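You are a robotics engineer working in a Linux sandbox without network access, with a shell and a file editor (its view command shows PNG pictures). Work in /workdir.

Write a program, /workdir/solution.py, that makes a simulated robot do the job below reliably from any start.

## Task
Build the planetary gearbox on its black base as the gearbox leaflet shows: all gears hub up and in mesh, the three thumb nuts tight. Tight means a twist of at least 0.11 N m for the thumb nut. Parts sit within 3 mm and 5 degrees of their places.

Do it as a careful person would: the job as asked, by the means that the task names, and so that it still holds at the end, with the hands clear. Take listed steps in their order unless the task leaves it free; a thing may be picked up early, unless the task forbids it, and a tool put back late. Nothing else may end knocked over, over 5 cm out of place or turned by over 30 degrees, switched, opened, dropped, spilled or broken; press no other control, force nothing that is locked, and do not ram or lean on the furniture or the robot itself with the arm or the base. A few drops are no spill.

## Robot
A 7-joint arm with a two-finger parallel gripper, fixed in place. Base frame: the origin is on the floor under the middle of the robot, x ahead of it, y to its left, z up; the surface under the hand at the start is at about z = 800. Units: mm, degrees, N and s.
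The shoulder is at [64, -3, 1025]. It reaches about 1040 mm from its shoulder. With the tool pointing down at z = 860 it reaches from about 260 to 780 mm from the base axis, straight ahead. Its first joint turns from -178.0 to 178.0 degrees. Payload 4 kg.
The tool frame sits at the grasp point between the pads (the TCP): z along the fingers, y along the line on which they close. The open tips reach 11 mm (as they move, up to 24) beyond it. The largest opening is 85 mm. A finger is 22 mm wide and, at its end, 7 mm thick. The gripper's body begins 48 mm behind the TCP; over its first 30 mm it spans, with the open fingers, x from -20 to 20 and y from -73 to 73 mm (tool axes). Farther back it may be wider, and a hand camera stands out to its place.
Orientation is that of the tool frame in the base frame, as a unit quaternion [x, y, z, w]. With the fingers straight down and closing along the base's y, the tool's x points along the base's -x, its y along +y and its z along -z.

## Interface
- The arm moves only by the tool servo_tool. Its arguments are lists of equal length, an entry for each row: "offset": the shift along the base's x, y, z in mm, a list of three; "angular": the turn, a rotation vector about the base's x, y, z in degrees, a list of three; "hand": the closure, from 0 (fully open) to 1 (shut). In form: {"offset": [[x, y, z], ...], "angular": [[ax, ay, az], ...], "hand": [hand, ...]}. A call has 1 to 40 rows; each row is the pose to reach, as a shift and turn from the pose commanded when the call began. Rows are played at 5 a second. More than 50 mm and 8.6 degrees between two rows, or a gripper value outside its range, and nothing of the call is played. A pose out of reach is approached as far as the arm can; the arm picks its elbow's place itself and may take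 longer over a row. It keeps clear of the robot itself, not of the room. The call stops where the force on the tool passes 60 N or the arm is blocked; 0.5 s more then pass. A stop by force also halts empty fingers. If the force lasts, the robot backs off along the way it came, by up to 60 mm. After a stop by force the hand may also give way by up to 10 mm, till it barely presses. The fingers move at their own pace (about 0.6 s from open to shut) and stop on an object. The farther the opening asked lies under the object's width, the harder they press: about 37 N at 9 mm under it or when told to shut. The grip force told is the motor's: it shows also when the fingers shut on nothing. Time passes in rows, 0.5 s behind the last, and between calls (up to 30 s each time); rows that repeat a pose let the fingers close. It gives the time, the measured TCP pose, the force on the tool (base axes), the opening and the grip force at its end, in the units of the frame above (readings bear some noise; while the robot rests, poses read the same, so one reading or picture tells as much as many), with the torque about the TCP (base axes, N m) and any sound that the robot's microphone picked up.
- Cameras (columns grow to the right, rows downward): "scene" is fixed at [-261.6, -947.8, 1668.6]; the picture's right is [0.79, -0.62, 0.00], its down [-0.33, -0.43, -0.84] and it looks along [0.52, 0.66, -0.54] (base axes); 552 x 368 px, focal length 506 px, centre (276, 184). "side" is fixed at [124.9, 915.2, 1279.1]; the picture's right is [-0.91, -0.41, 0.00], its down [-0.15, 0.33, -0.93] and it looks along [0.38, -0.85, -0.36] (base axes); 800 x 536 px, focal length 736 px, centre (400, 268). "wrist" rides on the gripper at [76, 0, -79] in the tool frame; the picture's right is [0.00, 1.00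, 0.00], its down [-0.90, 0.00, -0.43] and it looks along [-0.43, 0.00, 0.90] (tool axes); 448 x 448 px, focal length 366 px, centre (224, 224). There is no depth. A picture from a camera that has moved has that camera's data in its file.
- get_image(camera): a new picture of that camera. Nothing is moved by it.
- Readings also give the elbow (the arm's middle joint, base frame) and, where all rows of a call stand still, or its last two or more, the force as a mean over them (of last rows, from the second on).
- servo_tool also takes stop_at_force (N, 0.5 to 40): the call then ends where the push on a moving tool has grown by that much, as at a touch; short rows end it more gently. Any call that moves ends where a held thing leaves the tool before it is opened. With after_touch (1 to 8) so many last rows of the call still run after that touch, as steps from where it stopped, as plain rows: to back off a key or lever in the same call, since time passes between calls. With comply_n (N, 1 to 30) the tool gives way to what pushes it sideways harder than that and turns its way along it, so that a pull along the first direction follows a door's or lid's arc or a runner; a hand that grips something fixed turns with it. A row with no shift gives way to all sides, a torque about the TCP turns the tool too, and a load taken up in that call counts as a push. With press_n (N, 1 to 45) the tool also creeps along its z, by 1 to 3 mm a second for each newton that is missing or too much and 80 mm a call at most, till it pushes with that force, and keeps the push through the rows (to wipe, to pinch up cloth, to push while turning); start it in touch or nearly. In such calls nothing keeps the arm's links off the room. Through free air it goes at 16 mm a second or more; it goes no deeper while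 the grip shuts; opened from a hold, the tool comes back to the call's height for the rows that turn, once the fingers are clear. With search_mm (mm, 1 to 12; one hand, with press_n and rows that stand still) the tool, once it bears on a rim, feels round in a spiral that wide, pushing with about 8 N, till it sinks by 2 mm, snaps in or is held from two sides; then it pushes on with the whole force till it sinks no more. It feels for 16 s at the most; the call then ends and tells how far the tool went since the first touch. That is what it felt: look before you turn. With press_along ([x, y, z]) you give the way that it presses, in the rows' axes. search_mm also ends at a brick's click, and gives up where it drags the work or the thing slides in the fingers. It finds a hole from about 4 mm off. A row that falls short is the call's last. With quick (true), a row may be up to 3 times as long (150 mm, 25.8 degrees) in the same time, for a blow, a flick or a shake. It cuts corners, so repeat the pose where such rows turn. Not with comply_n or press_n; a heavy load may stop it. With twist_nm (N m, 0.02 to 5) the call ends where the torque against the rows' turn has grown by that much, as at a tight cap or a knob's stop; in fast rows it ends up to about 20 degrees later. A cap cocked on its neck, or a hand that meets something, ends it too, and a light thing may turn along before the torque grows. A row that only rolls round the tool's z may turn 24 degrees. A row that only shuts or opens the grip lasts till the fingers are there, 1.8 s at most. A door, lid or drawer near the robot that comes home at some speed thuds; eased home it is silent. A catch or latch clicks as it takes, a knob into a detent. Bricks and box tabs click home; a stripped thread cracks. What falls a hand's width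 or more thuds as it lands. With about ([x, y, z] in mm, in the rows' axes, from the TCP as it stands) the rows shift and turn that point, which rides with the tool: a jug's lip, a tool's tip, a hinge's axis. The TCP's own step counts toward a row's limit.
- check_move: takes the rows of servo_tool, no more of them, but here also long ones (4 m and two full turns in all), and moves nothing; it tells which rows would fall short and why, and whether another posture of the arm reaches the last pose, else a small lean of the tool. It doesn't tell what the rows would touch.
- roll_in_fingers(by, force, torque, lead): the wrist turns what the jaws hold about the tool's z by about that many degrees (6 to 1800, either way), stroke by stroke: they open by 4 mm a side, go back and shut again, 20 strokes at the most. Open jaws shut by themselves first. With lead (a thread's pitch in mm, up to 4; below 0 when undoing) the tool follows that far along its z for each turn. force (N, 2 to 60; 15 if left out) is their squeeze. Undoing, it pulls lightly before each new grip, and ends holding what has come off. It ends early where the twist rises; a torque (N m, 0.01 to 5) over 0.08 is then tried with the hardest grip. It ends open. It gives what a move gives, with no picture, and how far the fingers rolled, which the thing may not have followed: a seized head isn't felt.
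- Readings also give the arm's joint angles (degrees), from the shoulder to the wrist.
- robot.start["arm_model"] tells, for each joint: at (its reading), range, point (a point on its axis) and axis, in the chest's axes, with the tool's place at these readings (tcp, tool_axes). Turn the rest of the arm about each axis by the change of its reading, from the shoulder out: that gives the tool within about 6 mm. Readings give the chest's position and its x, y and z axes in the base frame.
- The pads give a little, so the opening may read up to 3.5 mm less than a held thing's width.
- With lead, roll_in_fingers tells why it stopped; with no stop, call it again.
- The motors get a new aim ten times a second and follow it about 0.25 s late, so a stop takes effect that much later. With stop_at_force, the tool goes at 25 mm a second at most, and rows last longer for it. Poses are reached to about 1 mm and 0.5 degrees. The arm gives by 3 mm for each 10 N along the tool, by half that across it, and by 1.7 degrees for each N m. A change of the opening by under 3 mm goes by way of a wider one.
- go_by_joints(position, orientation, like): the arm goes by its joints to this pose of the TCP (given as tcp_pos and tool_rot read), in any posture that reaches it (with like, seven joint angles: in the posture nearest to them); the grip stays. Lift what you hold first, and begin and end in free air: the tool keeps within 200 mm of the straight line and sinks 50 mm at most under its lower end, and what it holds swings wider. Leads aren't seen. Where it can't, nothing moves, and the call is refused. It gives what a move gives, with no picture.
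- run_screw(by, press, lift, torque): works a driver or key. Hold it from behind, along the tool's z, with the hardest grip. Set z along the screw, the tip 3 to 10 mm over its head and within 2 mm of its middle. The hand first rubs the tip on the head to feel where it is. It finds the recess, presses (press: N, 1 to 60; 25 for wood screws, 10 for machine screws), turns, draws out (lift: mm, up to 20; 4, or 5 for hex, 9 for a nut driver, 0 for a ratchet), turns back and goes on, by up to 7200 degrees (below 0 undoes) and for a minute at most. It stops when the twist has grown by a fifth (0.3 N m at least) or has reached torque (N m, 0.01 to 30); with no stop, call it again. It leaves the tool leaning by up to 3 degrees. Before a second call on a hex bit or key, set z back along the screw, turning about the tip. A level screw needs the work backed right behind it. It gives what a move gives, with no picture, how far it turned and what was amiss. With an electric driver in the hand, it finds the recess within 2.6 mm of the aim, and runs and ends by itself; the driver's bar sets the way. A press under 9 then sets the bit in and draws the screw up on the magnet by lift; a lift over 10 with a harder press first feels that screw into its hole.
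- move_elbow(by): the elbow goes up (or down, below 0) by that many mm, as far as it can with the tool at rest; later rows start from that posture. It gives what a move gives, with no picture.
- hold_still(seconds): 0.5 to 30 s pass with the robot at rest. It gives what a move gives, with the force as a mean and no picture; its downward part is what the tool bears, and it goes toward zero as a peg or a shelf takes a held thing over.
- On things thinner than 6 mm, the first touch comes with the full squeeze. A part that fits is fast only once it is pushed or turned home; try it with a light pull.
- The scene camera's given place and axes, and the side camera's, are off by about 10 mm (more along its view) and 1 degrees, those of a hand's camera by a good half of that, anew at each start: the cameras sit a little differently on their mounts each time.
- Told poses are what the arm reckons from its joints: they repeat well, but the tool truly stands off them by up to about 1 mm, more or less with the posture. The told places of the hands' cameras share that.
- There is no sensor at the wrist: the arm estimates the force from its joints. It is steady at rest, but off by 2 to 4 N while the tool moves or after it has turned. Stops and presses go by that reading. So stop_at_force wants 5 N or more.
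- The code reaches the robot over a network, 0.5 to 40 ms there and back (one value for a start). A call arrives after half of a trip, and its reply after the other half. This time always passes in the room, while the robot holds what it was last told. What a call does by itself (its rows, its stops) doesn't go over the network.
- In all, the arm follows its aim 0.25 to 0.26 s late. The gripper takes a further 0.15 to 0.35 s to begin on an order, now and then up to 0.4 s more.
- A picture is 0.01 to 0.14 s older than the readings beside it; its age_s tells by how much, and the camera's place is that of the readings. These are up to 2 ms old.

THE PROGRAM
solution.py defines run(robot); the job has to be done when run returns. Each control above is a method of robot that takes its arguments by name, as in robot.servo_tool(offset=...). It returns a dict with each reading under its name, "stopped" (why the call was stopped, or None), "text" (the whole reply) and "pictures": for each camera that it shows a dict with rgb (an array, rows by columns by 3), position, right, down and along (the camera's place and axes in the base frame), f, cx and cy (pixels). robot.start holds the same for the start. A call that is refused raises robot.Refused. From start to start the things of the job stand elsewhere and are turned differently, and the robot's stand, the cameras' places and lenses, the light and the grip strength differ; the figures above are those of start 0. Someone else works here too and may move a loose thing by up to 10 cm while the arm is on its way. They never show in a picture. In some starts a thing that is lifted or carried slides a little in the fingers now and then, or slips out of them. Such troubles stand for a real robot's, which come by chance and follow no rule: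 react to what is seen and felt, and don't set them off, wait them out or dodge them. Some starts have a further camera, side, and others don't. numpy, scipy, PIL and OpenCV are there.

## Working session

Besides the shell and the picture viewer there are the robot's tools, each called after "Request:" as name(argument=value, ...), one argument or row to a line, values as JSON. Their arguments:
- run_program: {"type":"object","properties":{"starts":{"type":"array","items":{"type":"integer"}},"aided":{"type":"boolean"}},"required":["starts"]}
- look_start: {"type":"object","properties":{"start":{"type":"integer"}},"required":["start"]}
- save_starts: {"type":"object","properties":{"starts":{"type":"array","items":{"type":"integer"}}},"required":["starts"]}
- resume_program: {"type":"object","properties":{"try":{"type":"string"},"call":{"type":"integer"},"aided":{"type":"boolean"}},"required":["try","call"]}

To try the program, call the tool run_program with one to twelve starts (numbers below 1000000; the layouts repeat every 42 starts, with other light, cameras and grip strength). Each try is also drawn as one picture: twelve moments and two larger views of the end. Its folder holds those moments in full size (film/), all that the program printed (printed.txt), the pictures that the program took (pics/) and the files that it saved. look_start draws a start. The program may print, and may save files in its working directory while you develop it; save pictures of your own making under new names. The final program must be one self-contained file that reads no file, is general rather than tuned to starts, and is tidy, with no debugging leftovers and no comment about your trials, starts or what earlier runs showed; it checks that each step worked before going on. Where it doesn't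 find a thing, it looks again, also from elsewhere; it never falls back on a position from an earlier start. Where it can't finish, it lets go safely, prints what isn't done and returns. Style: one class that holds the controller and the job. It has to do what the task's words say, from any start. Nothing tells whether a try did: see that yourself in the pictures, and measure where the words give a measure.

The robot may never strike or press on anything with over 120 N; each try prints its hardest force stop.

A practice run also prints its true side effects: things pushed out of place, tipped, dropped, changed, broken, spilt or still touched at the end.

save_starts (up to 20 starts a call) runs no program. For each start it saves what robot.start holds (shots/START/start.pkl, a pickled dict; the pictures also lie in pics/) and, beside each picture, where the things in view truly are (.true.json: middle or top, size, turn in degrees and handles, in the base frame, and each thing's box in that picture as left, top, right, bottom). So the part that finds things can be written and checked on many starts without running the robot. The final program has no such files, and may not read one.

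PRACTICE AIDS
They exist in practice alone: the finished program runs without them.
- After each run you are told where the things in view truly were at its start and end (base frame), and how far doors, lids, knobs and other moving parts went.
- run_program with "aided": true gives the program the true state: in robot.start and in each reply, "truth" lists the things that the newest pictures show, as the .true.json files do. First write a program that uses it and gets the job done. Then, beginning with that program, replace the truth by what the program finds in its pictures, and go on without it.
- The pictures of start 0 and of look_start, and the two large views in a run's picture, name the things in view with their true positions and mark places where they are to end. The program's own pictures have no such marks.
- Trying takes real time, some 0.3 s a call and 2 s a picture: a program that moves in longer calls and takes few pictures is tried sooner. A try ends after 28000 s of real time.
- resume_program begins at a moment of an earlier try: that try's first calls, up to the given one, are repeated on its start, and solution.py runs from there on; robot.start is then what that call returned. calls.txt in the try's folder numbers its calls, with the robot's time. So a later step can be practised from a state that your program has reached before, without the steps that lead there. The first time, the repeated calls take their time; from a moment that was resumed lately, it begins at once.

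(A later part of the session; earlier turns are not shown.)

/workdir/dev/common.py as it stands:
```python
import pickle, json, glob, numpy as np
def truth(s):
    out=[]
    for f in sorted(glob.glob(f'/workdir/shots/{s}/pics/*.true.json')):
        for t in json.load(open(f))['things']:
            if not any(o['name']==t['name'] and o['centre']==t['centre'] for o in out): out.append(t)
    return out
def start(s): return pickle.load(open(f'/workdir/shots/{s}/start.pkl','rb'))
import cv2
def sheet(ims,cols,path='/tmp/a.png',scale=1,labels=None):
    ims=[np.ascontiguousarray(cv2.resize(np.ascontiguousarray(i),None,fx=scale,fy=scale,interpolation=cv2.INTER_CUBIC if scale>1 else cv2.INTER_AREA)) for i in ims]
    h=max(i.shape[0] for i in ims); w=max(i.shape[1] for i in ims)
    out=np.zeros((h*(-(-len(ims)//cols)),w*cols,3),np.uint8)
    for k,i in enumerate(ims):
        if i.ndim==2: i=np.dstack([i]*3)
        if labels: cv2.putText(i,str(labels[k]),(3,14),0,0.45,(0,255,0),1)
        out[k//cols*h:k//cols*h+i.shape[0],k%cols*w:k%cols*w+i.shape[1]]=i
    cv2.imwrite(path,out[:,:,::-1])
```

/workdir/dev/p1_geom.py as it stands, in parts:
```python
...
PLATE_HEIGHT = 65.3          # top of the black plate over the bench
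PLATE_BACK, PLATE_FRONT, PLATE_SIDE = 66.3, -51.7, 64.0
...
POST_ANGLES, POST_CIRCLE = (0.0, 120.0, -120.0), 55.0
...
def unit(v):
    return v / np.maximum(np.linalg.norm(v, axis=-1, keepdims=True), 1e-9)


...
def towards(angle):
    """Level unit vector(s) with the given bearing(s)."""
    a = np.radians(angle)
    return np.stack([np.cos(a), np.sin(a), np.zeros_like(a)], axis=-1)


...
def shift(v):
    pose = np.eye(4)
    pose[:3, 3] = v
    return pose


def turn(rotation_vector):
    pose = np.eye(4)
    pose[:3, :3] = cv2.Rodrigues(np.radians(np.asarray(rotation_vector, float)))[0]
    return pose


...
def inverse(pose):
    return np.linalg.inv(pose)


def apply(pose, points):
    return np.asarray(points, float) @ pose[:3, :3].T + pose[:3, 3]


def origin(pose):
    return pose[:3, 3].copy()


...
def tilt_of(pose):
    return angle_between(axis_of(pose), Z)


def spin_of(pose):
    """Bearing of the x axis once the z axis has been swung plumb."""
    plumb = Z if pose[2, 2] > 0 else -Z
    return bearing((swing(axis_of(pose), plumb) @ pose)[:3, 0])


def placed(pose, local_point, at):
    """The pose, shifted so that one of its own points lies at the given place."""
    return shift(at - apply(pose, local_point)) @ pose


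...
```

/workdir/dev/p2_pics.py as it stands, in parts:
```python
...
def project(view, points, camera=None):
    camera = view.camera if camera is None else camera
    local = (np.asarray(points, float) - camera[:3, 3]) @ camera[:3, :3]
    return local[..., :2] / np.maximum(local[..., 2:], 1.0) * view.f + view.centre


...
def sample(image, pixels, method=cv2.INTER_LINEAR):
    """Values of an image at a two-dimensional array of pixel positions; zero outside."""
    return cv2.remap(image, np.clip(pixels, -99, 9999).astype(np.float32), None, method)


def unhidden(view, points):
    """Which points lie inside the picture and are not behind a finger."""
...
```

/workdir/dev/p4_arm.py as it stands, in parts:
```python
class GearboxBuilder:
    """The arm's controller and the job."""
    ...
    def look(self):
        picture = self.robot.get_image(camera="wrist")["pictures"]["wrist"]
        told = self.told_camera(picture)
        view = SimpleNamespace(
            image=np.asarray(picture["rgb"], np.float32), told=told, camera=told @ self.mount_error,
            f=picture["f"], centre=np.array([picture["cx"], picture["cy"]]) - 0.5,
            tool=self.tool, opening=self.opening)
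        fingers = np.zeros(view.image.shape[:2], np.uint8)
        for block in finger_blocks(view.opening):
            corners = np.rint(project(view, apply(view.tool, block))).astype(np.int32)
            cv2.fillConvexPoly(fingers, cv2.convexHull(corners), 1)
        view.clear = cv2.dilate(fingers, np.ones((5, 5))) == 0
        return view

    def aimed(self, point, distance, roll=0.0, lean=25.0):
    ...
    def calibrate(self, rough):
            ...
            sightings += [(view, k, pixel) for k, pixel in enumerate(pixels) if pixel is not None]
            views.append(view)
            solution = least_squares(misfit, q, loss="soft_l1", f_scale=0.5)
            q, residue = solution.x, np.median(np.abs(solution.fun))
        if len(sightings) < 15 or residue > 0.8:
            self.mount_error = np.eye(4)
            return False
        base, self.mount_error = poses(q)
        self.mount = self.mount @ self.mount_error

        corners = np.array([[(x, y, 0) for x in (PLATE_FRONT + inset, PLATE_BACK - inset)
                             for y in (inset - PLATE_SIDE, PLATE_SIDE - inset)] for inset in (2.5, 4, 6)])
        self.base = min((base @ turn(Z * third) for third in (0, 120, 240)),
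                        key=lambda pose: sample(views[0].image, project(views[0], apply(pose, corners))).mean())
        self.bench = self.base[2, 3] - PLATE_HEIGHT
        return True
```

Request:
run_program(
  starts=[1,11,13,15,26,29,33,40],
  aided=true,
)

```text
start 1: the program ran to its end; ended at 74 s after 59 calls; force stops 0; side effects: none; picture: runs/007_start1/film.png
truly, at the start (base frame, mm): planet pin middle [590.0, 391.0, 815.0], turned 144.0 degrees; planet gear middle [352.0, 249.0, 810.0], turned 4.0 degrees; planet pin middle [561.0, 318.0, 804.0], turned -89.0 degrees; planet gear middle [389.0, 305.0, 810.0], turned -37.0 degrees; planet pin middle [336.0, 105.0, 815.0], turned -141.0 degrees; planet gear middle [451.0, 499.0, 818.0], turned 87.0 degrees; sun gear middle [612.0, 198.0, 810.0], turned 93.0 degrees; ring gear middle [408.0, 0.0, 842.0], turned 115.0 degrees; bearing bridge middle [406.0, -184.0, 815.0], turned -103.0 degrees; thumb nut middle [612.0, 305.0, 807.0], turned -91.0 degrees; thumb nut middle [530.0, -24.0, 815.0], turned -70.0 degrees; thumb nut middle [390.0, 152.0, 807.0], turned -142.0 degrees; gearbox base middle [520.0, 205.0, 860.0], turned -90.0 degrees; ring board middle [508.0, -50.0, 804.0], turned -83.0 degrees; gear board middle [490.0, 425.0, 809.0], turned -90.0 degrees
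truly, at the end (base frame, mm): planet pin middle [590.0, 391.0, 815.0], turned 144.0 degrees; planet gear middle [352.0, 249.0, 810.0], turned 4.0 degrees; planet pin middle [561.0, 318.0, 804.0], turned -89.0 degrees; planet gear middle [389.0, 305.0, 810.0], turned -37.0 degrees; planet pin middle [336.0, 105.0, 815.0], turned -141.0 degrees; planet gear middle [451.0, 499.0, 818.0], turned 87.0 degrees; sun gear middle [612.0, 198.0, 810.0], turned 93.0 degrees; ring gear middle [408.0, 0.0, 842.0], turned 115.0 degrees; bearing bridge middle [406.0, -184.0, 815.0], turned -103.0 degrees; thumb nut middle [612.0, 305.0, 807.0], turned -91.0 degrees; thumb nut middle [530.0, -24.0, 815.0], turned -70.0 degrees; thumb nut middle [390.0, 152.0, 807.0], turned -142.0 degrees; gearbox base middle [520.0, 205.0, 860.0], turned -90.0 degrees; gear board middle [490.0, 425.0, 809.0], turned -90.0 degrees; gearbox leaflet middle [782.0, 445.0, 933.0], turned -98.0 degrees; parts bin middle [832.0, 89.0, 838.0], turned -92.0 degrees
[512.3 204.1 864.7] -0.37 [ 1.5 -0.4  3.5] [-0.05 -0.64 -0.3 ] 35 83 21:44:36

start 11: the program ran to its end; ended at 80 s after 65 calls; force stops 0; side effects: none; picture: runs/007_start11/film.png
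truly, at the start (base frame, mm): planet pin middle [516.0, 339.0, 815.0], turned -120.0 degrees; planet gear middle [288.0, 379.0, 818.0], turned -74.0 degrees; planet pin middle [382.0, 213.0, 815.0], turned 80.0 degrees; planet gear middle [344.0, 459.0, 810.0], turned -90.0 degrees; planet pin middle [426.0, 393.0, 815.0], turned 13.0 degrees; planet gear middle [317.0, 223.0, 810.0], turned 93.0 degrees; sun gear middle [275.0, 493.0, 815.0], turned -176.0 degrees; ring gear middle [421.0, 116.0, 834.0], turned 11.0 degrees; bearing bridge middle [733.0, -61.0, 817.0], turned 53.0 degrees; thumb nut middle [717.0, 128.0, 811.0], turned 130.0 degrees; thumb nut middle [600.0, -104.0, 807.0], turned -70.0 degrees; thumb nut middle [565.0, 306.0, 807.0], turned 132.0 degrees; gear board middle [329.0, 364.0, 809.0], turned -45.0 degrees; gearbox base middle [505.0, 230.0, 860.0], turned -45.0 degrees
truly, at the end (base frame, mm): planet pin middle [516.0, 339.0, 815.0], turned -120.0 degrees; planet gear middle [288.0, 379.0, 818.0], turned -74.0 degrees; planet pin middle [382.0, 213.0, 815.0], turned 80.0 degrees; planet gear middle [344.0, 459.0, 810.0], turned -90.0 degrees; planet pin middle [426.0, 393.0, 815.0], turned 13.0 degrees; planet gear middle [317.0, 223.0, 810.0], turned 93.0 degrees; sun gear middle [275.0, 493.0, 815.0], turned -176.0 degrees; ring gear middle [421.0, 116.0, 834.0], turned 11.0 degrees; bearing bridge middle [733.0, -61.0, 817.0], turned 53.0 degrees; thumb nut middle [717.0, 128.0, 811.0], turned 130.0 degrees; thumb nut middle [600.0, -104.0, 807.0], turned -70.0 degrees; thumb nut middle [565.0, 306.0, 807.0], turned 132.0 degrees; gear board middle [329.0, 364.0, 809.0], turned -45.0 degrees; gearbox leaflet middle [531.0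, 584.0, 933.0], turned -49.0 degrees; short bolt middle [211.0, 906.0, 870.0], turned -37.0 degrees; gearbox base middle [505.0, 230.0, 860.0], turned -45.0 degrees
[500.8 224.4 864.9] 45.16 [ 3.1  2.3 -6.3] [0.39 0.01 0.56] 38 93 21:44:14

start 13: the program ran to its end; ended at 78 s after 67 calls; force stops 0; side effects: none; picture: runs/007_start13/film.png
truly, at the start (base frame, mm): planet pin middle [542.0, 241.0, 823.0], turned -156.0 degrees; planet gear middle [604.0, 212.0, 815.0], turned 23.0 degrees; planet pin middle [490.0, 269.0, 823.0], turned -14.0 degrees; planet gear middle [628.0, 282.0, 810.0], turned 19.0 degrees; planet pin middle [551.0, 327.0, 823.0], turned 173.0 degrees; planet gear middle [431.0, -171.0, 815.0], turned 95.0 degrees; sun gear middle [446.0, 135.0, 810.0], turned -24.0 degrees; ring gear middle [405.0, -16.0, 834.0], turned 119.0 degrees; bearing bridge middle [468.0, -347.0, 817.0], turned -33.0 degrees; thumb nut middle [644.0, -169.0, 811.0], turned 97.0 degrees; thumb nut middle [423.0, 195.0, 807.0], turned 43.0 degrees; thumb nut middle [533.0, -213.0, 815.0], turned 159.0 degrees; gearbox base middle [570.0, 5.0, 860.0], turned -90.0 degrees; gear board middle [540.0, 225.0, 809.0], turned -90.0 degrees
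truly, at the end (base frame, mm): planet pin middle [542.0, 241.0, 823.0], turned -156.0 degrees; planet gear middle [604.0, 212.0, 815.0], turned 23.0 degrees; planet pin middle [490.0, 269.0, 823.0], turned -14.0 degrees; planet gear middle [628.0, 282.0, 810.0], turned 19.0 degrees; planet pin middle [551.0, 327.0, 823.0], turned 173.0 degrees; planet gear middle [431.0, -171.0, 815.0], turned 95.0 degrees; sun gear middle [446.0, 135.0, 810.0], turned -24.0 degrees; ring gear middle [405.0, -16.0, 834.0], turned 119.0 degrees; bearing bridge middle [468.0, -347.0, 817.0], turned -33.0 degrees; thumb nut middle [644.0, -169.0, 811.0], turned 97.0 degrees; thumb nut middle [423.0, 195.0, 807.0], turned 43.0 degrees; thumb nut middle [533.0, -213.0, 815.0], turned 159.0 degrees; gear board middle [540.0, 225.0, 809.0], turned -90.0 degrees; gearbox leaflet middle [768.0, 299.0, 933.0], turned -89.0 degrees; gearbox base middle [570.0, 5.0, 860.0], turned -90.0 degrees
truly, parts that move: vise release button slides from 0 (shut) to 6 (open) mm: -0 at the start, -0 to -0 on the way, -0 at the end; vise handle turns from 0 (shut) to 360 (open) degrees: 0 at the start, 0 to 0 on the way, 0 at the end
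[563.4   5.6 866. ] -120.04 [-1.9  3.6 -4.1] [-0.32 -0.38 -0.23] 33 89 21:44:42

start 15: the program ran to its end; ended at 77 s after 63 calls; force stops 0; side effects: none; picture: runs/007_start15/film.png
truly, at the start (base frame, mm): planet pin middle [673.0, 198.0, 815.0], turned -26.0 degrees; planet gear middle [665.0, 271.0, 810.0], turned 138.0 degrees; planet pin middle [504.0, 75.0, 815.0], turned 59.0 degrees; planet gear middle [653.0, 392.0, 815.0], turned -136.0 degrees; planet pin middle [597.0, 302.0, 823.0], turned -170.0 degrees; planet gear middle [529.0, 195.0, 816.0], turned -38.0 degrees; sun gear middle [584.0, 194.0, 818.0], turned -29.0 degrees; ring gear middle [678.0, -88.0, 841.0], turned 155.0 degrees; bearing bridge middle [558.0, -380.0, 813.0], turned -166.0 degrees; thumb nut middle [720.0, 87.0, 807.0], turned -84.0 degrees; thumb nut middle [480.0, 111.0, 807.0], turned 89.0 degrees; thumb nut middle [673.0, -192.0, 815.0], turned 158.0 degrees; gearbox base middle [620.0, 55.0, 860.0], turned -90.0 degrees; ring board middle [584.0, -198.0, 804.0], turned -84.0 degrees
truly, at the end (base frame, mm): planet pin middle [673.0, 198.0, 815.0], turned -26.0 degrees; planet gear middle [665.0, 271.0, 810.0], turned 138.0 degrees; planet pin middle [504.0, 75.0, 815.0], turned 59.0 degrees; planet gear middle [653.0, 392.0, 815.0], turned -136.0 degrees; planet pin middle [597.0, 302.0, 823.0], turned -170.0 degrees; planet gear middle [529.0, 195.0, 816.0], turned -38.0 degrees; sun gear middle [584.0, 194.0, 818.0], turned -29.0 degrees; ring gear middle [678.0, -88.0, 841.0], turned 155.0 degrees; bearing bridge middle [558.0, -380.0, 813.0], turned -166.0 degrees; thumb nut middle [720.0, 87.0, 807.0], turned -84.0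 degrees; thumb nut middle [480.0, 111.0, 807.0], turned 89.0 degrees; thumb nut middle [673.0, -192.0, 815.0], turned 158.0 degrees; gear board middle [590.0, 275.0, 809.0], turned -90.0 degrees; gearbox leaflet middle [886.0, 225.0, 933.0], turned -93.0 degrees; gearbox base middle [620.0, 55.0, 860.0], turned -90.0 degrees; test block middle [745.0, 740.0, 834.0], turned -102.0 degrees
[612.2  54.7 865.2] -0.06 [ 4.8 -3.6 -4.3] [-0.18 -0.31 -0.04] 35 92 21:44:12

start 26: the program ran to its end; ended at 69 s after 59 calls; force stops 0; side effects: none; picture: runs/007_start26/film.png
truly, at the start (base frame, mm): planet pin middle [463.0, -61.0, 815.0], turned 73.0 degrees; planet gear middle [647.0, 204.0, 810.0], turned 116.0 degrees; planet pin middle [404.0, 177.0, 815.0], turned 129.0 degrees; planet gear middle [414.0, 72.0, 810.0], turned -7.0 degrees; planet pin middle [635.0, 112.0, 815.0], turned -10.0 degrees; planet gear middle [607.0, -267.0, 818.0], turned -34.0 degrees; sun gear middle [409.0, 13.0, 810.0], turned 149.0 degrees; ring gear middle [439.0, -281.0, 842.0], turned -1.0 degrees; bearing bridge middle [501.0, -483.0, 817.0], turned -168.0 degrees; thumb nut middle [634.0, -456.0, 807.0], turned 71.0 degrees; thumb nut middle [445.0, -97.0, 807.0], turned -2.0 degrees; thumb nut middle [406.0, -171.0, 807.0], turned -116.0 degrees; gear board middle [556.0, 149.0, 809.0], turned -89.0 degrees
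truly, at the end (base frame, mm): planet pin middle [463.0, -61.0, 815.0], turned 73.0 degrees; planet gear middle [647.0, 204.0, 810.0], turned 116.0 degrees; planet pin middle [404.0, 177.0, 815.0], turned 129.0 degrees; planet gear middle [414.0, 72.0, 810.0], turned -7.0 degrees; planet pin middle [635.0, 112.0, 815.0], turned -10.0 degrees; planet gear middle [607.0, -267.0, 818.0], turned -34.0 degrees; sun gear middle [409.0, 13.0, 810.0], turned 149.0 degrees; ring gear middle [439.0, -281.0, 842.0], turned -1.0 degrees; bearing bridge middle [501.0, -483.0, 817.0], turned -168.0 degrees; thumb nut middle [634.0, -456.0, 807.0], turned 71.0 degrees; thumb nut middle [445.0, -97.0, 807.0], turned -2.0 degrees; thumb nut middle [406.0, -171.0, 807.0], turned -116.0 degrees; gear board middle [556.0, 149.0, 809.0], turned -89.0 degrees; gearbox base middle [570.0, -95.0, 860.0], turned -90.0 degrees; gearbox leaflet middle [790.0, 180.0, 933.0], turned -91.0 degrees
[563.4 -94.5 865.8] -0.15 [ 4.3  0.6 15.6] [0.07 0.54 0.16] 35 80 21:44:01

start 29: the program ran to its end; ended at 76 s after 63 calls; force stops 0; side effects: none; picture: runs/007_start29/film.png
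truly, at the start (base frame, mm): planet pin middle [467.0, 205.0, 815.0], turned 71.0 degrees; planet gear middle [704.0, 113.0, 810.0], turned -132.0 degrees; planet pin middle [506.0, 206.0, 815.0], turned -147.0 degrees; planet gear middle [484.0, 125.0, 810.0], turned 180.0 degrees; planet pin middle [794.0, -80.0, 815.0], turned 38.0 degrees; planet gear middle [490.0, 251.0, 810.0], turned -1.0 degrees; sun gear middle [538.0, 64.0, 815.0], turned -76.0 degrees; ring gear middle [482.0, -82.0, 834.0], turned -161.0 degrees; bearing bridge middle [613.0, -426.0, 816.0], turned 93.0 degrees; thumb nut middle [814.0, -178.0, 807.0], turned 117.0 degrees; thumb nut middle [477.0, -293.0, 809.0], turned 81.0 degrees; thumb nut middle [647.0, -198.0, 815.0], turned 111.0 degrees; gearbox base middle [620.0, -45.0, 860.0], turned -90.0 degrees
truly, at the end (base frame, mm): planet pin middle [467.0, 205.0, 815.0], turned 71.0 degrees; planet gear middle [704.0, 113.0, 810.0], turned -132.0 degrees; planet pin middle [506.0, 206.0, 815.0], turned -147.0 degrees; planet gear middle [484.0, 125.0, 810.0], turned 180.0 degrees; planet pin middle [794.0, -80.0, 815.0], turned 38.0 degrees; planet gear middle [490.0, 251.0, 810.0], turned -1.0 degrees; sun gear middle [538.0, 64.0, 815.0], turned -76.0 degrees; ring gear middle [482.0, -82.0, 834.0], turned -161.0 degrees; bearing bridge middle [613.0, -426.0, 816.0], turned 93.0 degrees; thumb nut middle [814.0, -178.0, 807.0], turned 117.0 degrees; thumb nut middle [477.0, -293.0, 809.0], turned 81.0 degrees; thumb nut middle [647.0, -198.0, 815.0], turned 111.0 degrees; gear board middle [601.0, 188.0, 809.0], turned -90.0 degrees; gearbox base middle [620.0, -45.0, 860.0], turned -90.0 degrees; gearbox leaflet middle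 [863.0, 197.0, 933.0], turned -90.0 degrees; ring board middle [580.0, -285.0, 804.0], turned -90.0 degrees
truly, parts that move: vise release button slides from 0 (shut) to 6 (open) mm: -0 at the start, -0 to -0 on the way, -0 at the end; vise handle turns from 0 (shut) to 360 (open) degrees: 0 at the start, 0 to 0 on the way, 0 at the end
[612.7 -44.1 866.8] -120.2 [ 8.3  8.2 -2.9] [ 0.07 -0.33 -0.07] 35 85 21:44:39

start 33: the program ran to its end; ended at 66 s after 55 calls; force stops 0; side effects: none; picture: runs/007_start33/film.png
truly, at the start (base frame, mm): planet pin middle [490.0, 171.0, 815.0], turned 78.0 degrees; planet gear middle [689.0, 470.0, 810.0], turned 129.0 degrees; planet pin middle [676.0, 138.0, 815.0], turned -21.0 degrees; planet gear middle [525.0, 292.0, 810.0], turned 171.0 degrees; planet pin middle [716.0, 328.0, 815.0], turned -128.0 degrees; planet gear middle [530.0, 212.0, 810.0], turned -47.0 degrees; sun gear middle [752.0, 162.0, 810.0], turned -84.0 degrees; ring gear middle [625.0, -80.0, 842.0], turned -101.0 degrees; bearing bridge middle [575.0, -315.0, 817.0], turned 51.0 degrees; thumb nut middle [666.0, -161.0, 815.0], turned -173.0 degrees; thumb nut middle [736.0, -228.0, 807.0], turned -45.0 degrees; thumb nut middle [857.0, -119.0, 807.0], turned -111.0 degrees; ring board middle [599.0, -184.0, 804.0], turned -91.0 degrees
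truly, at the end (base frame, mm): planet pin middle [490.0, 171.0, 815.0], turned 78.0 degrees; planet gear middle [689.0, 470.0, 810.0], turned 129.0 degrees; planet pin middle [676.0, 138.0, 815.0], turned -21.0 degrees; planet gear middle [525.0, 292.0, 810.0], turned 171.0 degrees; planet pin middle [716.0, 328.0, 815.0], turned -128.0 degrees; planet gear middle [530.0, 212.0, 810.0], turned -47.0 degrees; sun gear middle [752.0, 162.0, 810.0], turned -84.0 degrees; ring gear middle [625.0, -80.0, 842.0], turned -101.0 degrees; bearing bridge middle [575.0, -315.0, 817.0], turned 51.0 degrees; thumb nut middle [666.0, -161.0, 815.0], turned -173.0 degrees; thumb nut middle [736.0, -228.0, 807.0], turned -45.0 degrees; thumb nut middle [857.0, -119.0, 807.0], turned -111.0 degrees; gearbox leaflet middle [893.0, 246.0, 933.0], turned -86.0 degrees; gear board middle [640.0, 275.0, 809.0], turned -90.0 degrees; gearbox base middle [670.0, 55.0, 860.0], turned -90.0 degrees; parts bin middle [982.0, -61.0, 838.0], turned -92.0 degrees
[663.6  55.8 866.6] 0.33 [ 1.4 -4.5  6.9] [-0.44  0.55 -0.27] 38 77 21:43:58

start 40: the program ran to its end; ended at 75 s after 63 calls; force stops 0; side effects: none; picture: runs/007_start40/film.png
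truly, at the start (base frame, mm): planet pin middle [543.0, 75.0, 823.0], turned 39.0 degrees; planet gear middle [430.0, 272.0, 810.0], turned -142.0 degrees; planet pin middle [549.0, 288.0, 823.0], turned 162.0 degrees; planet gear middle [493.0, 53.0, 816.0], turned 16.0 degrees; planet pin middle [684.0, -142.0, 815.0], turned 178.0 degrees; planet gear middle [411.0, 94.0, 810.0], turned -179.0 degrees; sun gear middle [597.0, 168.0, 815.0], turned 130.0 degrees; ring gear middle [455.0, -224.0, 841.0], turned 139.0 degrees; bearing bridge middle [517.0, -419.0, 817.0], turned 15.0 degrees; thumb nut middle [597.0, -183.0, 815.0], turned 80.0 degrees; thumb nut middle [730.0, -142.0, 807.0], turned -115.0 degrees; thumb nut middle [463.0, -102.0, 807.0], turned 34.0 degrees
truly, at the end (base frame, mm): planet pin middle [543.0, 75.0, 823.0], turned 39.0 degrees; planet gear middle [430.0, 272.0, 810.0], turned -142.0 degrees; planet pin middle [549.0, 288.0, 823.0], turned 162.0 degrees; planet gear middle [493.0, 53.0, 816.0], turned 16.0 degrees; planet pin middle [684.0, -142.0, 815.0], turned 178.0 degrees; planet gear middle [411.0, 94.0, 810.0], turned -179.0 degrees; sun gear middle [597.0, 168.0, 815.0], turned 130.0 degrees; ring gear middle [455.0, -224.0, 841.0], turned 139.0 degrees; bearing bridge middle [517.0, -419.0, 817.0], turned 15.0 degrees; thumb nut middle [597.0, -183.0, 815.0], turned 80.0 degrees; thumb nut middle [730.0, -142.0, 807.0], turned -115.0 degrees; thumb nut middle [463.0, -102.0, 807.0], turned 34.0 degrees; gear board middle [534.0, 177.0, 809.0], turned -93.0 degrees; gearbox leaflet middle [776.0, 134.0, 933.0], turned -90.0 degrees; gearbox base middle [570.0, -45.0, 860.0], turned -90.0 degrees; long bolt middle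 [1005.0, 73.0, 889.0], turned -90.0 degrees
[563.7 -44.3 866.7] 0.59 [ 3.4  4.4 -1.3] [-0.12  0.02 -0.86] 34 86 21:44:40
```

```bash
cd /workdir/dev; cat > data.py <<'E'
import sys,glob,pickle,os
from common import *
src=''.join(open(f).read() for f in sorted(glob.glob('/workdir/dev/p[0-9]_*.py')))
open('/workdir/dev/main.py','w').write(src)
from main import *
class Fake:
    def __init__(s,n): s.start=start(n%42)
    def get_image(s,camera): return {'pictures':{'wrist':s.p}}
def mkview(g,e):
    t=e['told']; g.robot.p=dict(rgb=cv2.imdecode(e['png'],1),position=t[:3,3],right=t[:3,0],down=t[:3,1],along=t[:3,2],f=e['f'],cx=224,cy=224)
    g.reading=dict(tcp_pos=e['tool'][:3,3],tool_rot=Rotation.from_matrix(e['tool'][:3,:3]).as_quat(),gripper_width=e['opening'])
    v=g.look(); v.tag=e['tag']; return v
def load(n):
    D=pickle.load(open(sorted(glob.glob(f'/workdir/runs/*_start{n}/D.pkl'))[0],'rb'))
    g=GearboxBuilder(Fake(n)); g.base=D['base']; g.mount_error=D['err']; g.mount=D['mount']; g.bench=g.base[2,3]-PLATE_HEIGHT
    return g,[mkview(g,e) for e in D['log']],D['truth']
SETS=[0,1,2,5,11,13,15,26,29,33,40]
E
python3 -c "
from data import *
ims=[]
for n in SETS:
    g,V,T=load(n)
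    print(n,[(t['name'][-7:],apply(inverse(g.base),t['centre'])[:2].round().tolist(),round(t['yaw']+90-spin_of(g.base)),t['size'] if 'bin' in t['name'] else '') for t in T if t['name'] in('gearbox leaflet','parts bin')], sum(t['name'] in ('planet pin','planet gear','sun gear','ring gear','bearing bridge','thumb nut') for t in T))
    if n in (1,15,29,40):
        gx,gy=np.mgrid[280:-280:-1,550:-550:-1]; Pw=apply(g.base,np.dstack([gx,gy,0*gx-PLATE_HEIGHT+8]))
        S=[np.where(unhidden(v,Pw)[...,None],sample(v.image,project(v,Pw)),np.nan) for v in V if v.tag=='survey']
        import warnings; warnings.simplefilter('ignore')
        ims.append(np.nan_to_num(np.nanmedian(S,0)).astype(np.uint8))
sheet(ims,2,scale=.8)
"
```

```text
0 [('leaflet', [241.0, 266.0], 1, ''), ('rts bin', [320.0, -115.0], -2, [105.0, 139.0, 76.0])] 12
1 [('leaflet', [268.0, 243.0], -8, ''), ('rts bin', [320.0, -113.0], -2, [105.0, 139.0, 76.0])] 12
2 [('leaflet', [243.0, 249.0], -6, ''), ('rts bin', [318.0, -117.0], -2, [105.0, 139.0, 76.0])] 12
5 [('rts bin', [253.0, -595.0], 0, [105.0, 139.0, 76.0]), ('rts bin', [320.0, -116.0], -2, [105.0, 139.0, 76.0]), ('leaflet', [260.0, 227.0], 2, '')] 12
11 [('leaflet', [276.0, 232.0], -4, ''), ('rts bin', [319.0, -116.0], -2, [105.0, 139.0, 76.0])] 12
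13 [('leaflet', [-356.0, 30.0], 121, ''), ('rts bin', [-59.0, 334.0], 118, [105.0, 139.0, 76.0])] 12
15 [('leaflet', [274.0, 171.0], -3, ''), ('rts bin', [320.0, -115.0], -2, [105.0, 139.0, 76.0])] 12
26 [('leaflet', [226.0, 275.0], -1, ''), ('rts bin', [319.0, -116.0], -2, [105.0, 139.0, 76.0])] 12
29 [('leaflet', [-334.0, 95.0], 120, ''), ('rts bin', [-60.0, 335.0], 118, [105.0, 139.0, 76.0])] 12
33 [('leaflet', [230.0, 189.0], 4, ''), ('rts bin', [318.0, -119.0], -2, [105.0, 139.0, 76.0])] 12
40 [('leaflet', [214.0, 176.0], -1, ''), ('rts bin', [317.0, -120.0], -3, [105.0, 139.0, 76.0])] 12
```

View /tmp/a.png

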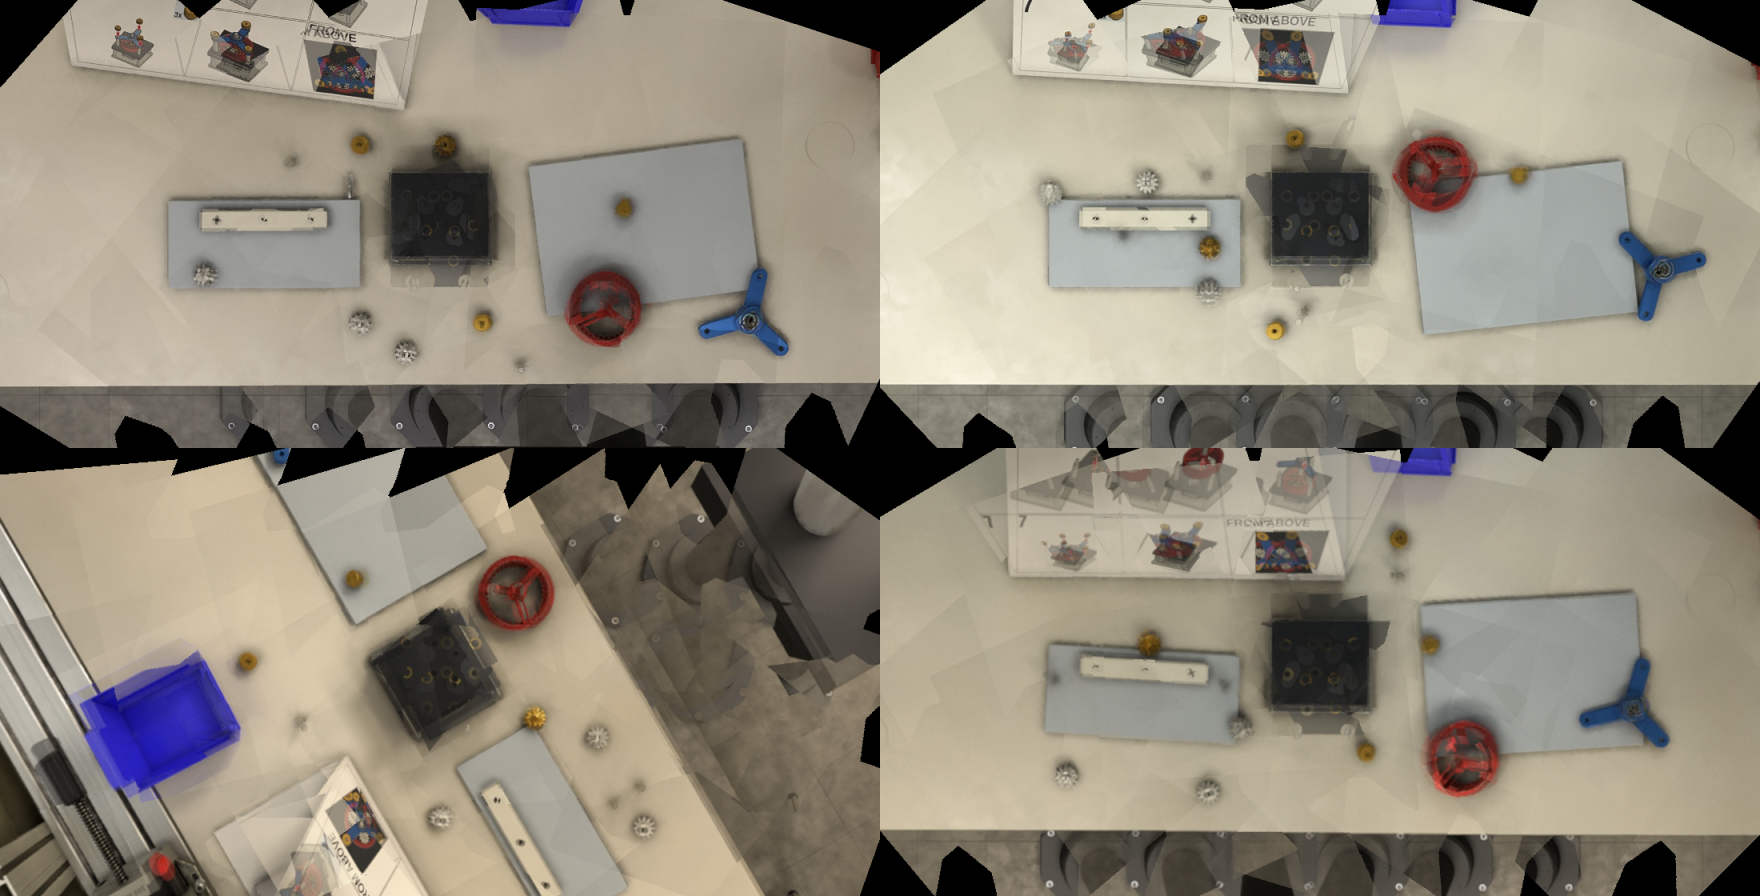

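```bash
cd /workdir/dev; cat > p3_model.py <<'E'

# ---------------------------------------------------------------- the parts' shapes

def circle(radius, centre=(0.0, 0.0)):
    return radius * towards(np.arange(0, 360, 7.5))[:, :2] + np.asarray(centre)[:2]


def repeated(corners, count):
    """An outline made of a few corners, repeated round the axis."""
    spins = np.exp(2j * np.pi * np.arange(count) / count)
    points = (spins[:, None] * np.array([complex(x, y) for x, y in corners])).ravel()
    return np.c_[points.real, points.imag]


def mirrored(half):
    return [(x, -y) for x, y in half] + half[::-1]


def filled(shape, points):
    index = np.clip(((points - shape.corner) / shape.cell).astype(int), 0, np.array(shape.voxels.shape) - 1)
    return shape.voxels[index[..., 0], index[..., 1], index[..., 2]]


def solid(name, prisms, step, **facts):
    """A part made of prisms (outline, bottom, top, solid or hollow), with points on its edges.

    `period` is the turn after which the part looks the same (0 if it is round). `rests` lists
    the tilts and heights of the middle at which it can lie. `bands` are the cylinders by which it
    can be held (diameter, bottom, top, lowest level for the fingers); it is fitted by the first.
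    """
    radius = max(np.linalg.norm(outline, axis=1).max() for outline, *_ in prisms)
    height = max(top for _, _, top, is_solid in prisms if is_solid)
    shape = SimpleNamespace(name=name, radius=radius, height=height, middle=height / 2 * Z, cell=0.4,
                            corner=np.array([-radius - 2, -radius - 2, -2]), **facts)
    width = int((2 * radius + 4) / shape.cell)
    levels = np.arange(-2, height + 2, shape.cell) + shape.cell / 2
    shape.voxels = np.zeros((width, width, len(levels)), bool)
    rims, walls = [], []
    for outline, bottom, top, is_solid in prisms:
        fine = np.zeros((3 * width, 3 * width), np.uint8)
        cv2.fillPoly(fine, [((outline - shape.corner[:2]) * 3 / shape.cell).astype(np.int32)], 1)
        shape.voxels[(fine.T[1::3, 1::3, None] > 0) & (levels > bottom) & (levels < top)] = is_solid
        corners = np.c_[outline, np.zeros(len(outline))]
        sides = np.roll(corners, -1, axis=0) - corners
        normals = np.cross(unit(sides), Z) * (1 if is_solid else -1)
        ends = np.r_[0, np.cumsum(np.linalg.norm(sides, axis=1))]
        for run in np.arange(step / 2, ends[-1], step):
            k = np.searchsorted(ends, run) - 1
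            point = corners[k] + unit(sides[k]) * (run - ends[k])
            rims += [(point + z * Z, unit(sides[k]), normals[k], up * Z) for z, up in ((bottom, -1), (top, 1))]
        walls += [(corner + z * Z, normals[k - 1], normals[k])
                  for k, corner in enumerate(corners) for z in np.arange(bottom + step / 2, top, step)]
    rims, walls = np.array(rims), np.array(walls)
    point, _, out, up = np.moveaxis(rims, 1, 0)
    shape.rims = rims[filled(shape, point - 0.6 * (out + up)) & ~filled(shape, point + 0.6 * (out - up))
                      & ~filled(shape, point + 0.6 * (up - out))]
    out = 0.6 * unit(walls[:, 1] + walls[:, 2])
    shape.walls = walls[filled(shape, walls[:, 0] - out) & ~filled(shape, walls[:, 0] + out)]
    coarse = shape.voxels[::3, ::3, ::3]
    shape.skin = (np.argwhere(coarse & ~ndimage.binary_erosion(coarse)) * 3 + 0.5) * shape.cell + shape.corner
    return shape


TEETH = repeated(mirrored([(9.42, 1.25), (11.2, 1.45), (12.4, 1.1), (13.6, 0.4)]), 12)
INNER_TEETH = repeated(mirrored([(37.95, 2.0), (34.4, 0.6)]), 36)
SPOKES = repeated(mirrored([(3.0, 4.7), (39.0, 4.7)]), 3)
ARMS = repeated(mirrored([(5.5, 9.0)] + [(55 + 9 * x, 9 * y) for x, y, _ in towards(np.arange(90, 0, -20.0))]), 3)
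ARM_HOLES = POST_CIRCLE * towards(np.array(POST_ANGLES))
GEAR_RESTS = ((0, 10), (22, 6), (34, 7), (62, 12), (90, 13), (125, 12), (180, 10))

PIN = solid("planet pin", [(circle(4), 0.3, 29.7, True)], 1.0,
            colour="plain", period=0, rests=((0, 15), (90, 4)), bands=((8, 19, 30, 19),))
PLANET = solid("planet gear", [(TEETH, 0, 12, True), (circle(7.4), 12, 20, True), (circle(4.15), 0, 20, False)], 1.2,
               colour="plain", period=30, rests=GEAR_RESTS, bands=((15, 12, 20, 13), (27, 0, 12, None)))
SUN = solid("sun gear", [(TEETH, 0, 12, True), (circle(8.3), 12, 20.5, True), (circle(4.15), 0, 20.5, False)], 1.2,
            colour="brass", period=30, rests=GEAR_RESTS, bands=((17, 12, 20.5, 13), (27, 0, 12, None)))
NUT = solid("thumb nut", [(circle(6.5), 0, 5, True), (circle(10.9), 5, 14.5, True), (circle(3.05), 0, 14.5, False)], 1.0,
            colour="brass", period=0, rests=((0, 7.3), (18, 8.5), (47, 10), (90, 11), (155, 5), (180, 7.3)),
            bands=((22, 5, 14.5, None),))
RING = solid("ring gear", [(circle(45), 0, 26.5, True), (circle(38), 12, 26.5, False), (INNER_TEETH, 0, 12, False),
                           (SPOKES, 22, 26.5, True), (circle(10), 22, 37, True), (circle(6), 37, 67.3, True)], 2.2,
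             colour="red", period=120, rests=((0, 34), (8, 31)), bands=((12, 46, 68, 46),))
BRIDGE = solid("bearing bridge", [(ARMS, 0, 6, True), (circle(16), 0, 18, True), (circle(6.1), 0, 18, False)]
               + [(circle(3.3, hole), 0, 6, False) for hole in ARM_HOLES], 2.0,
               colour="blue", period=120, rests=((0, 9), (8, 7)), bands=((32, 6, 18, 7.5),))
SHAPES = (PIN, SUN, PLANET, RING, BRIDGE, NUT)


# ---------------------------------------------------------------- matching shapes to pictures

def edge_field(image):
    """Edge directions as doubled angles (complex); a clear edge has a length near one."""
    smooth = cv2.GaussianBlur(np.sqrt(image + 8), (0, 0), 0.7)
    slope = (cv2.Scharr(smooth, -1, 1, 0) + 1j * cv2.Scharr(smooth, -1, 0, 1)) / 32
    energy = (np.abs(slope) ** 2).sum(axis=2)
    return ((slope ** 2).sum(axis=2) / (energy + 0.03 + 10 * np.median(energy))).astype(np.complex64)


def visible_edges(shape, pose, view, most=None):
    """The edge points that the view shows: places, pixels and normals in the picture."""
    eye = apply(inverse(pose), origin(view.camera))
    facing = np.einsum("nij,nj->ni", shape.walls[:, 1:], eye - shape.walls[:, 0])
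    walls = shape.walls[facing[:, 0] * facing[:, 1] < 0]
    points = np.r_[shape.rims[:, 0], walls[:, 0]]
    along = np.r_[shape.rims[:, 1], np.tile(Z, (len(walls), 1))]
    out = unit(np.r_[shape.rims[:, 2] + shape.rims[:, 3], walls[:, 1] + walls[:, 2]])
    if most and len(points) > most:
        some = np.linspace(0, len(points) - 1, most).astype(int)
        points, along, out = points[some], along[some], out[some]
    steps = np.geomspace(1, np.hypot(2 * shape.radius, shape.height), 26)[:, None, None]
    seen = ~filled(shape, points + 0.55 * out + steps * unit(eye - points)).any(axis=0)
    points, along = apply(pose, points[seen]), along[seen] @ pose[:3, :3].T
    pixels = project(view, points)
    along = project(view, points + 0.1 * along) - pixels
    length = np.linalg.norm(along, axis=1)
    seen = unhidden(view, points) & (length > 0.2 * length.max(initial=0))
    return points[seen], pixels[seen], unit(along[seen])[:, ::-1] * [1, -1]


def match_scores(shape, pose, views, offsets=np.zeros((1, 3)), most=None):
    """How well the shape's edges lie on the pictures' (-1 to 1), for each shift of the pose."""
    total, count = np.zeros(len(offsets)), 0
    middle = apply(pose, shape.middle)
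    for view in views:
        _, pixels, normals = visible_edges(shape, pose, view, most)
        flat = [1, view.field.shape[1]]
        moves = np.rint(project(view, middle + offsets) - project(view, middle)).astype(int) @ flat
        found = view.field.take(moves[:, None] + np.rint(pixels).astype(int) @ flat, mode="clip")
        total += (found * ((normals[:, 0] - 1j * normals[:, 1]) ** 2).astype(np.complex64)).real.sum(axis=1)
        count += len(pixels)
    return total / max(count, 20)


def edge_offsets(view, pixels, normals, span):
    """Distance along each normal to the likeliest edge within `span` pixels, and its weight."""
    steps = np.arange(-span - 1, span + 1.01, 0.25)
    profile = np.sqrt(np.maximum(sample(view.image, pixels[:, None] + normals[:, None] * steps[:, None],
                                        cv2.INTER_CUBIC), 0) + 8)
    slope = np.linalg.norm(profile[:, 6:] - profile[:, :-6], axis=2)
    middle, before, after = slope[:, 1:-1], slope[:, :-2], slope[:, 2:]
    peaks = middle * (middle >= before) * (middle > after)
    best = (np.sqrt(peaks) * np.exp(-0.5 * (steps[4:-4] / span) ** 2)).argmax(axis=1)
    peak, before, after = (a[np.arange(len(best)), best] for a in (peaks, before, after))
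    between = np.clip(0.5 * (after - before) / np.maximum(2 * peak - before - after, 1e-6), -0.5, 0.5)
    return steps[4:-4][best] + 0.25 * between, peak ** 2 / (peak ** 2 + 1.0)


def refine(shape, pose, views, slack=(20, 20, 20, 40, 40, 40), axes=np.eye(3), spans=(3, 2.5, 2, 1.5, 1.5)):
    """Moves the pose onto the pictures' edges; gives it with its score.

    `slack` is how far it may be expected to shift along and turn about the three `axes`.
    """
    moved = np.zeros(6)
    stiffness = np.diag(1 / np.square(slack))
    for span in spans:
        middle = apply(pose, shape.middle)
        rows, gaps, weights = [np.zeros((0, 6))], [[]], [[]]
        for view in views:
            points, pixels, normals = visible_edges(shape, pose, view)
            if len(points) == 0:
                continue
            gap, weight = edge_offsets(view, pixels, normals, span)
            per_mm = np.stack([((project(view, points + 0.1 * a) - pixels) * normals).sum(1) * 10 for a in axes.T], 1)
            rows.append(np.c_[per_mm, np.radians(np.cross((points - middle) @ axes, per_mm))])
            gaps.append(gap)
            weights.append(weight)
        rows, gaps, weights = (np.concatenate(a) for a in (rows, gaps, weights))
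        step = np.zeros(6)
        for _ in range(4):
            weighted = rows.T * (weights / (1 + ((gaps - rows @ step) / (0.35 * span)) ** 2))
            step = np.linalg.solve(weighted @ rows + stiffness, weighted @ gaps - stiffness @ moved)
        moved += step
        pose = placed(turn(axes @ step[3:]) @ pose, shape.middle, middle + axes @ step[:3])
    return pose, float(match_scores(shape, pose, views)[0])


def level_grid(reach, step):
    x, y = np.meshgrid(*[np.arange(-reach, reach + 0.01, step)] * 2)
    return np.c_[x.ravel(), y.ravel(), np.zeros(x.size)]


def attitudes(shape, tilt):
    """Turns that cover all the ways in which the shape can lie at this tilt."""
    spins = np.arange(0, shape.period, 6.0 if shape.period == 30 else 4.0) if shape.period else [0]
    headings = np.linspace(0, 360, int(np.ceil(24 * np.sqrt(abs(np.sin(np.radians(tilt)))) + 0.01)), endpoint=False)
    return [turn(towards(heading) * tilt) @ turn(Z * spin) for heading in headings for spin in spins]

E
python3 - <<'E'
import re
s=open('p4_arm.py').read()
s=s.replace("""        view.clear = cv2.dilate(fingers, np.ones((5, 5))) == 0
""","""        view.clear = cv2.dilate(fingers, np.ones((5, 5))) == 0
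        view.field = edge_field(view.image)
""")
old=s[s.index("        corners = np.array([[(x, y, 0) for x in (PLATE_FRONT"):s.index("        self.bench = self.base[2, 3]")]
s=s.replace(old,"""        self.base = min((base @ turn(Z * third) for third in (0, 120, 240)),
                        key=lambda pose: plate_lightness(views, pose))
""").replace("self.mount @ self.mount_error\n\n","self.mount @ self.mount_error\n")
open('p4_arm.py','w').write(s)
s=open('p2_pics.py').read()
s+='''
def plate_lightness(views, base):
    """Mean brightness just inside the plate's corners: low only for the true heading."""
    corners = apply(base, [[(x, y, 0) for x in (PLATE_FRONT + inset, PLATE_BACK - inset)
                            for y in (inset - PLATE_SIDE, PLATE_SIDE - inset)] for inset in (2.5, 4, 6)])
    return np.concatenate([sample(v.image, project(v, corners))[unhidden(v, corners)] for v in views]).mean()

'''
open('p2_pics.py','w').write(s)
E
cat >> data.py <<'E'
def overlay(shape,pose,v,size=300,half=None,gain=1.2,draw=True):
    c=apply(pose,shape.middle); u=project(v,c); half=half or max(shape.radius,shape.height/2)*1.5
    s=size/(2*half*v.f/np.linalg.norm(c-origin(v.camera)))
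    M=np.array([[s,0,size/2-s*u[0]],[0,s,size/2-s*u[1]]])
    im=np.clip(cv2.warpAffine(v.image,M,(size,size),flags=cv2.INTER_CUBIC)*gain,0,255).astype(np.uint8)
    if draw:
        for p in visible_edges(shape,pose,v)[1]: cv2.circle(im,tuple(np.rint((M@np.r_[p,1])*16).astype(int).tolist()),12,(0,255,0),-1,cv2.LINE_AA,4)
    return im
BY={s.name:s for s in SHAPES}
def load0():
    P=pickle.load(open('/workdir/runs/005_start0/P.pkl','rb')); g=GearboxBuilder(Fake(0)); x=np.load('/workdir/dev/x0.npy')[5:]; g.mount_error=shift(x[:3])@turn(x[3:]); V=[]
    for p in P:
        g.robot.p=p[1]; g.reading={'tcp_pos':p[2],'tool_rot':p[3],'gripper_width':p[4]}; V.append(g.look())
    return g,V
def brute(shape,c,views,tilts,reach=3):
    G=level_grid(reach,.7); H=[]
    for t in tilts:
        for a in attitudes(shape,t):
            p=placed(a,shape.middle,np.array(c,float)); s=match_scores(shape,p,views,G,200); H.append((s.max(),shift(G[s.argmax()])@p))
    H.sort(key=lambda h:-h[0])
    return max((refine(shape,p,views) for _,p in H[:4]),key=lambda r:r[1])
E
cat > t1.py <<'E'
from data import *
import time
for n in (13,29):
    g,V,T=load(n); print([plate_lightness(V[1:11],g.base@turn(Z*a)) for a in (0,120,240)])
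g,V=load0(); ims=[]; out={}
for sh,c,ids,t in [(PLANET,[348,185,810],[10,15,13,14,11],0),(SUN,[365,83,810],[12,10,11,16,17],0),(NUT,[579,-165,811],[23,24,22],90),(PIN,[638,-11,815],[25,27,26,1],0),(RING,[368.5,-16,834],[16,18,17],0),(BRIDGE,[405,-379,815],[19,21,20],5)]:
    t0=time.time(); vs=[V[i] for i in ids]; p,s=brute(sh,c,vs,[t],16 if sh is BRIDGE else 3); out[sh.name]=(p,ids)
    print(sh.name,apply(p,sh.middle).round(2),round(tilt_of(p),1),round(spin_of(p),1),round(s,2),len(sh.rims),len(sh.walls),len(sh.skin),round(time.time()-t0,1))
    ims+=[overlay(sh,p,v,440,half=sh.radius*1.15 if sh.radius>20 else None,gain=1.8 if sh.radius>20 else 1.2) for v in vs[:2]]
sheet(ims,4); pickle.dump(out,open('fit0.pkl','wb'))
E
python3 t1.py
```

```text
[np.float32(140.24312), np.float32(44.674736), np.float32(148.93015)]
[np.float32(120.18359), np.float32(44.39988), np.float32(137.63963)]
planet gear [348.01 184.89 809.65] 0.8 22.7 0.44 325 2112 1783 0.2
sun gear [365.19  82.85 809.74] 0.5 19.8 0.51 329 2112 1813 0.2
thumb nut [ 578.99 -165.51  809.87] 89.5 3.2 0.51 215 1344 1016 0.1
planet pin [637.92 -10.88 814.67] 1.2 21.0 0.56 50 1392 438 0.0
ring gear [368.24 -16.16 833.17] 0.1 39.0 0.56 895 2592 14346 0.3
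bearing bridge [ 417.61 -383.46  815.06] 4.9 42.9 0.67 505 1305 6439 1.2
```

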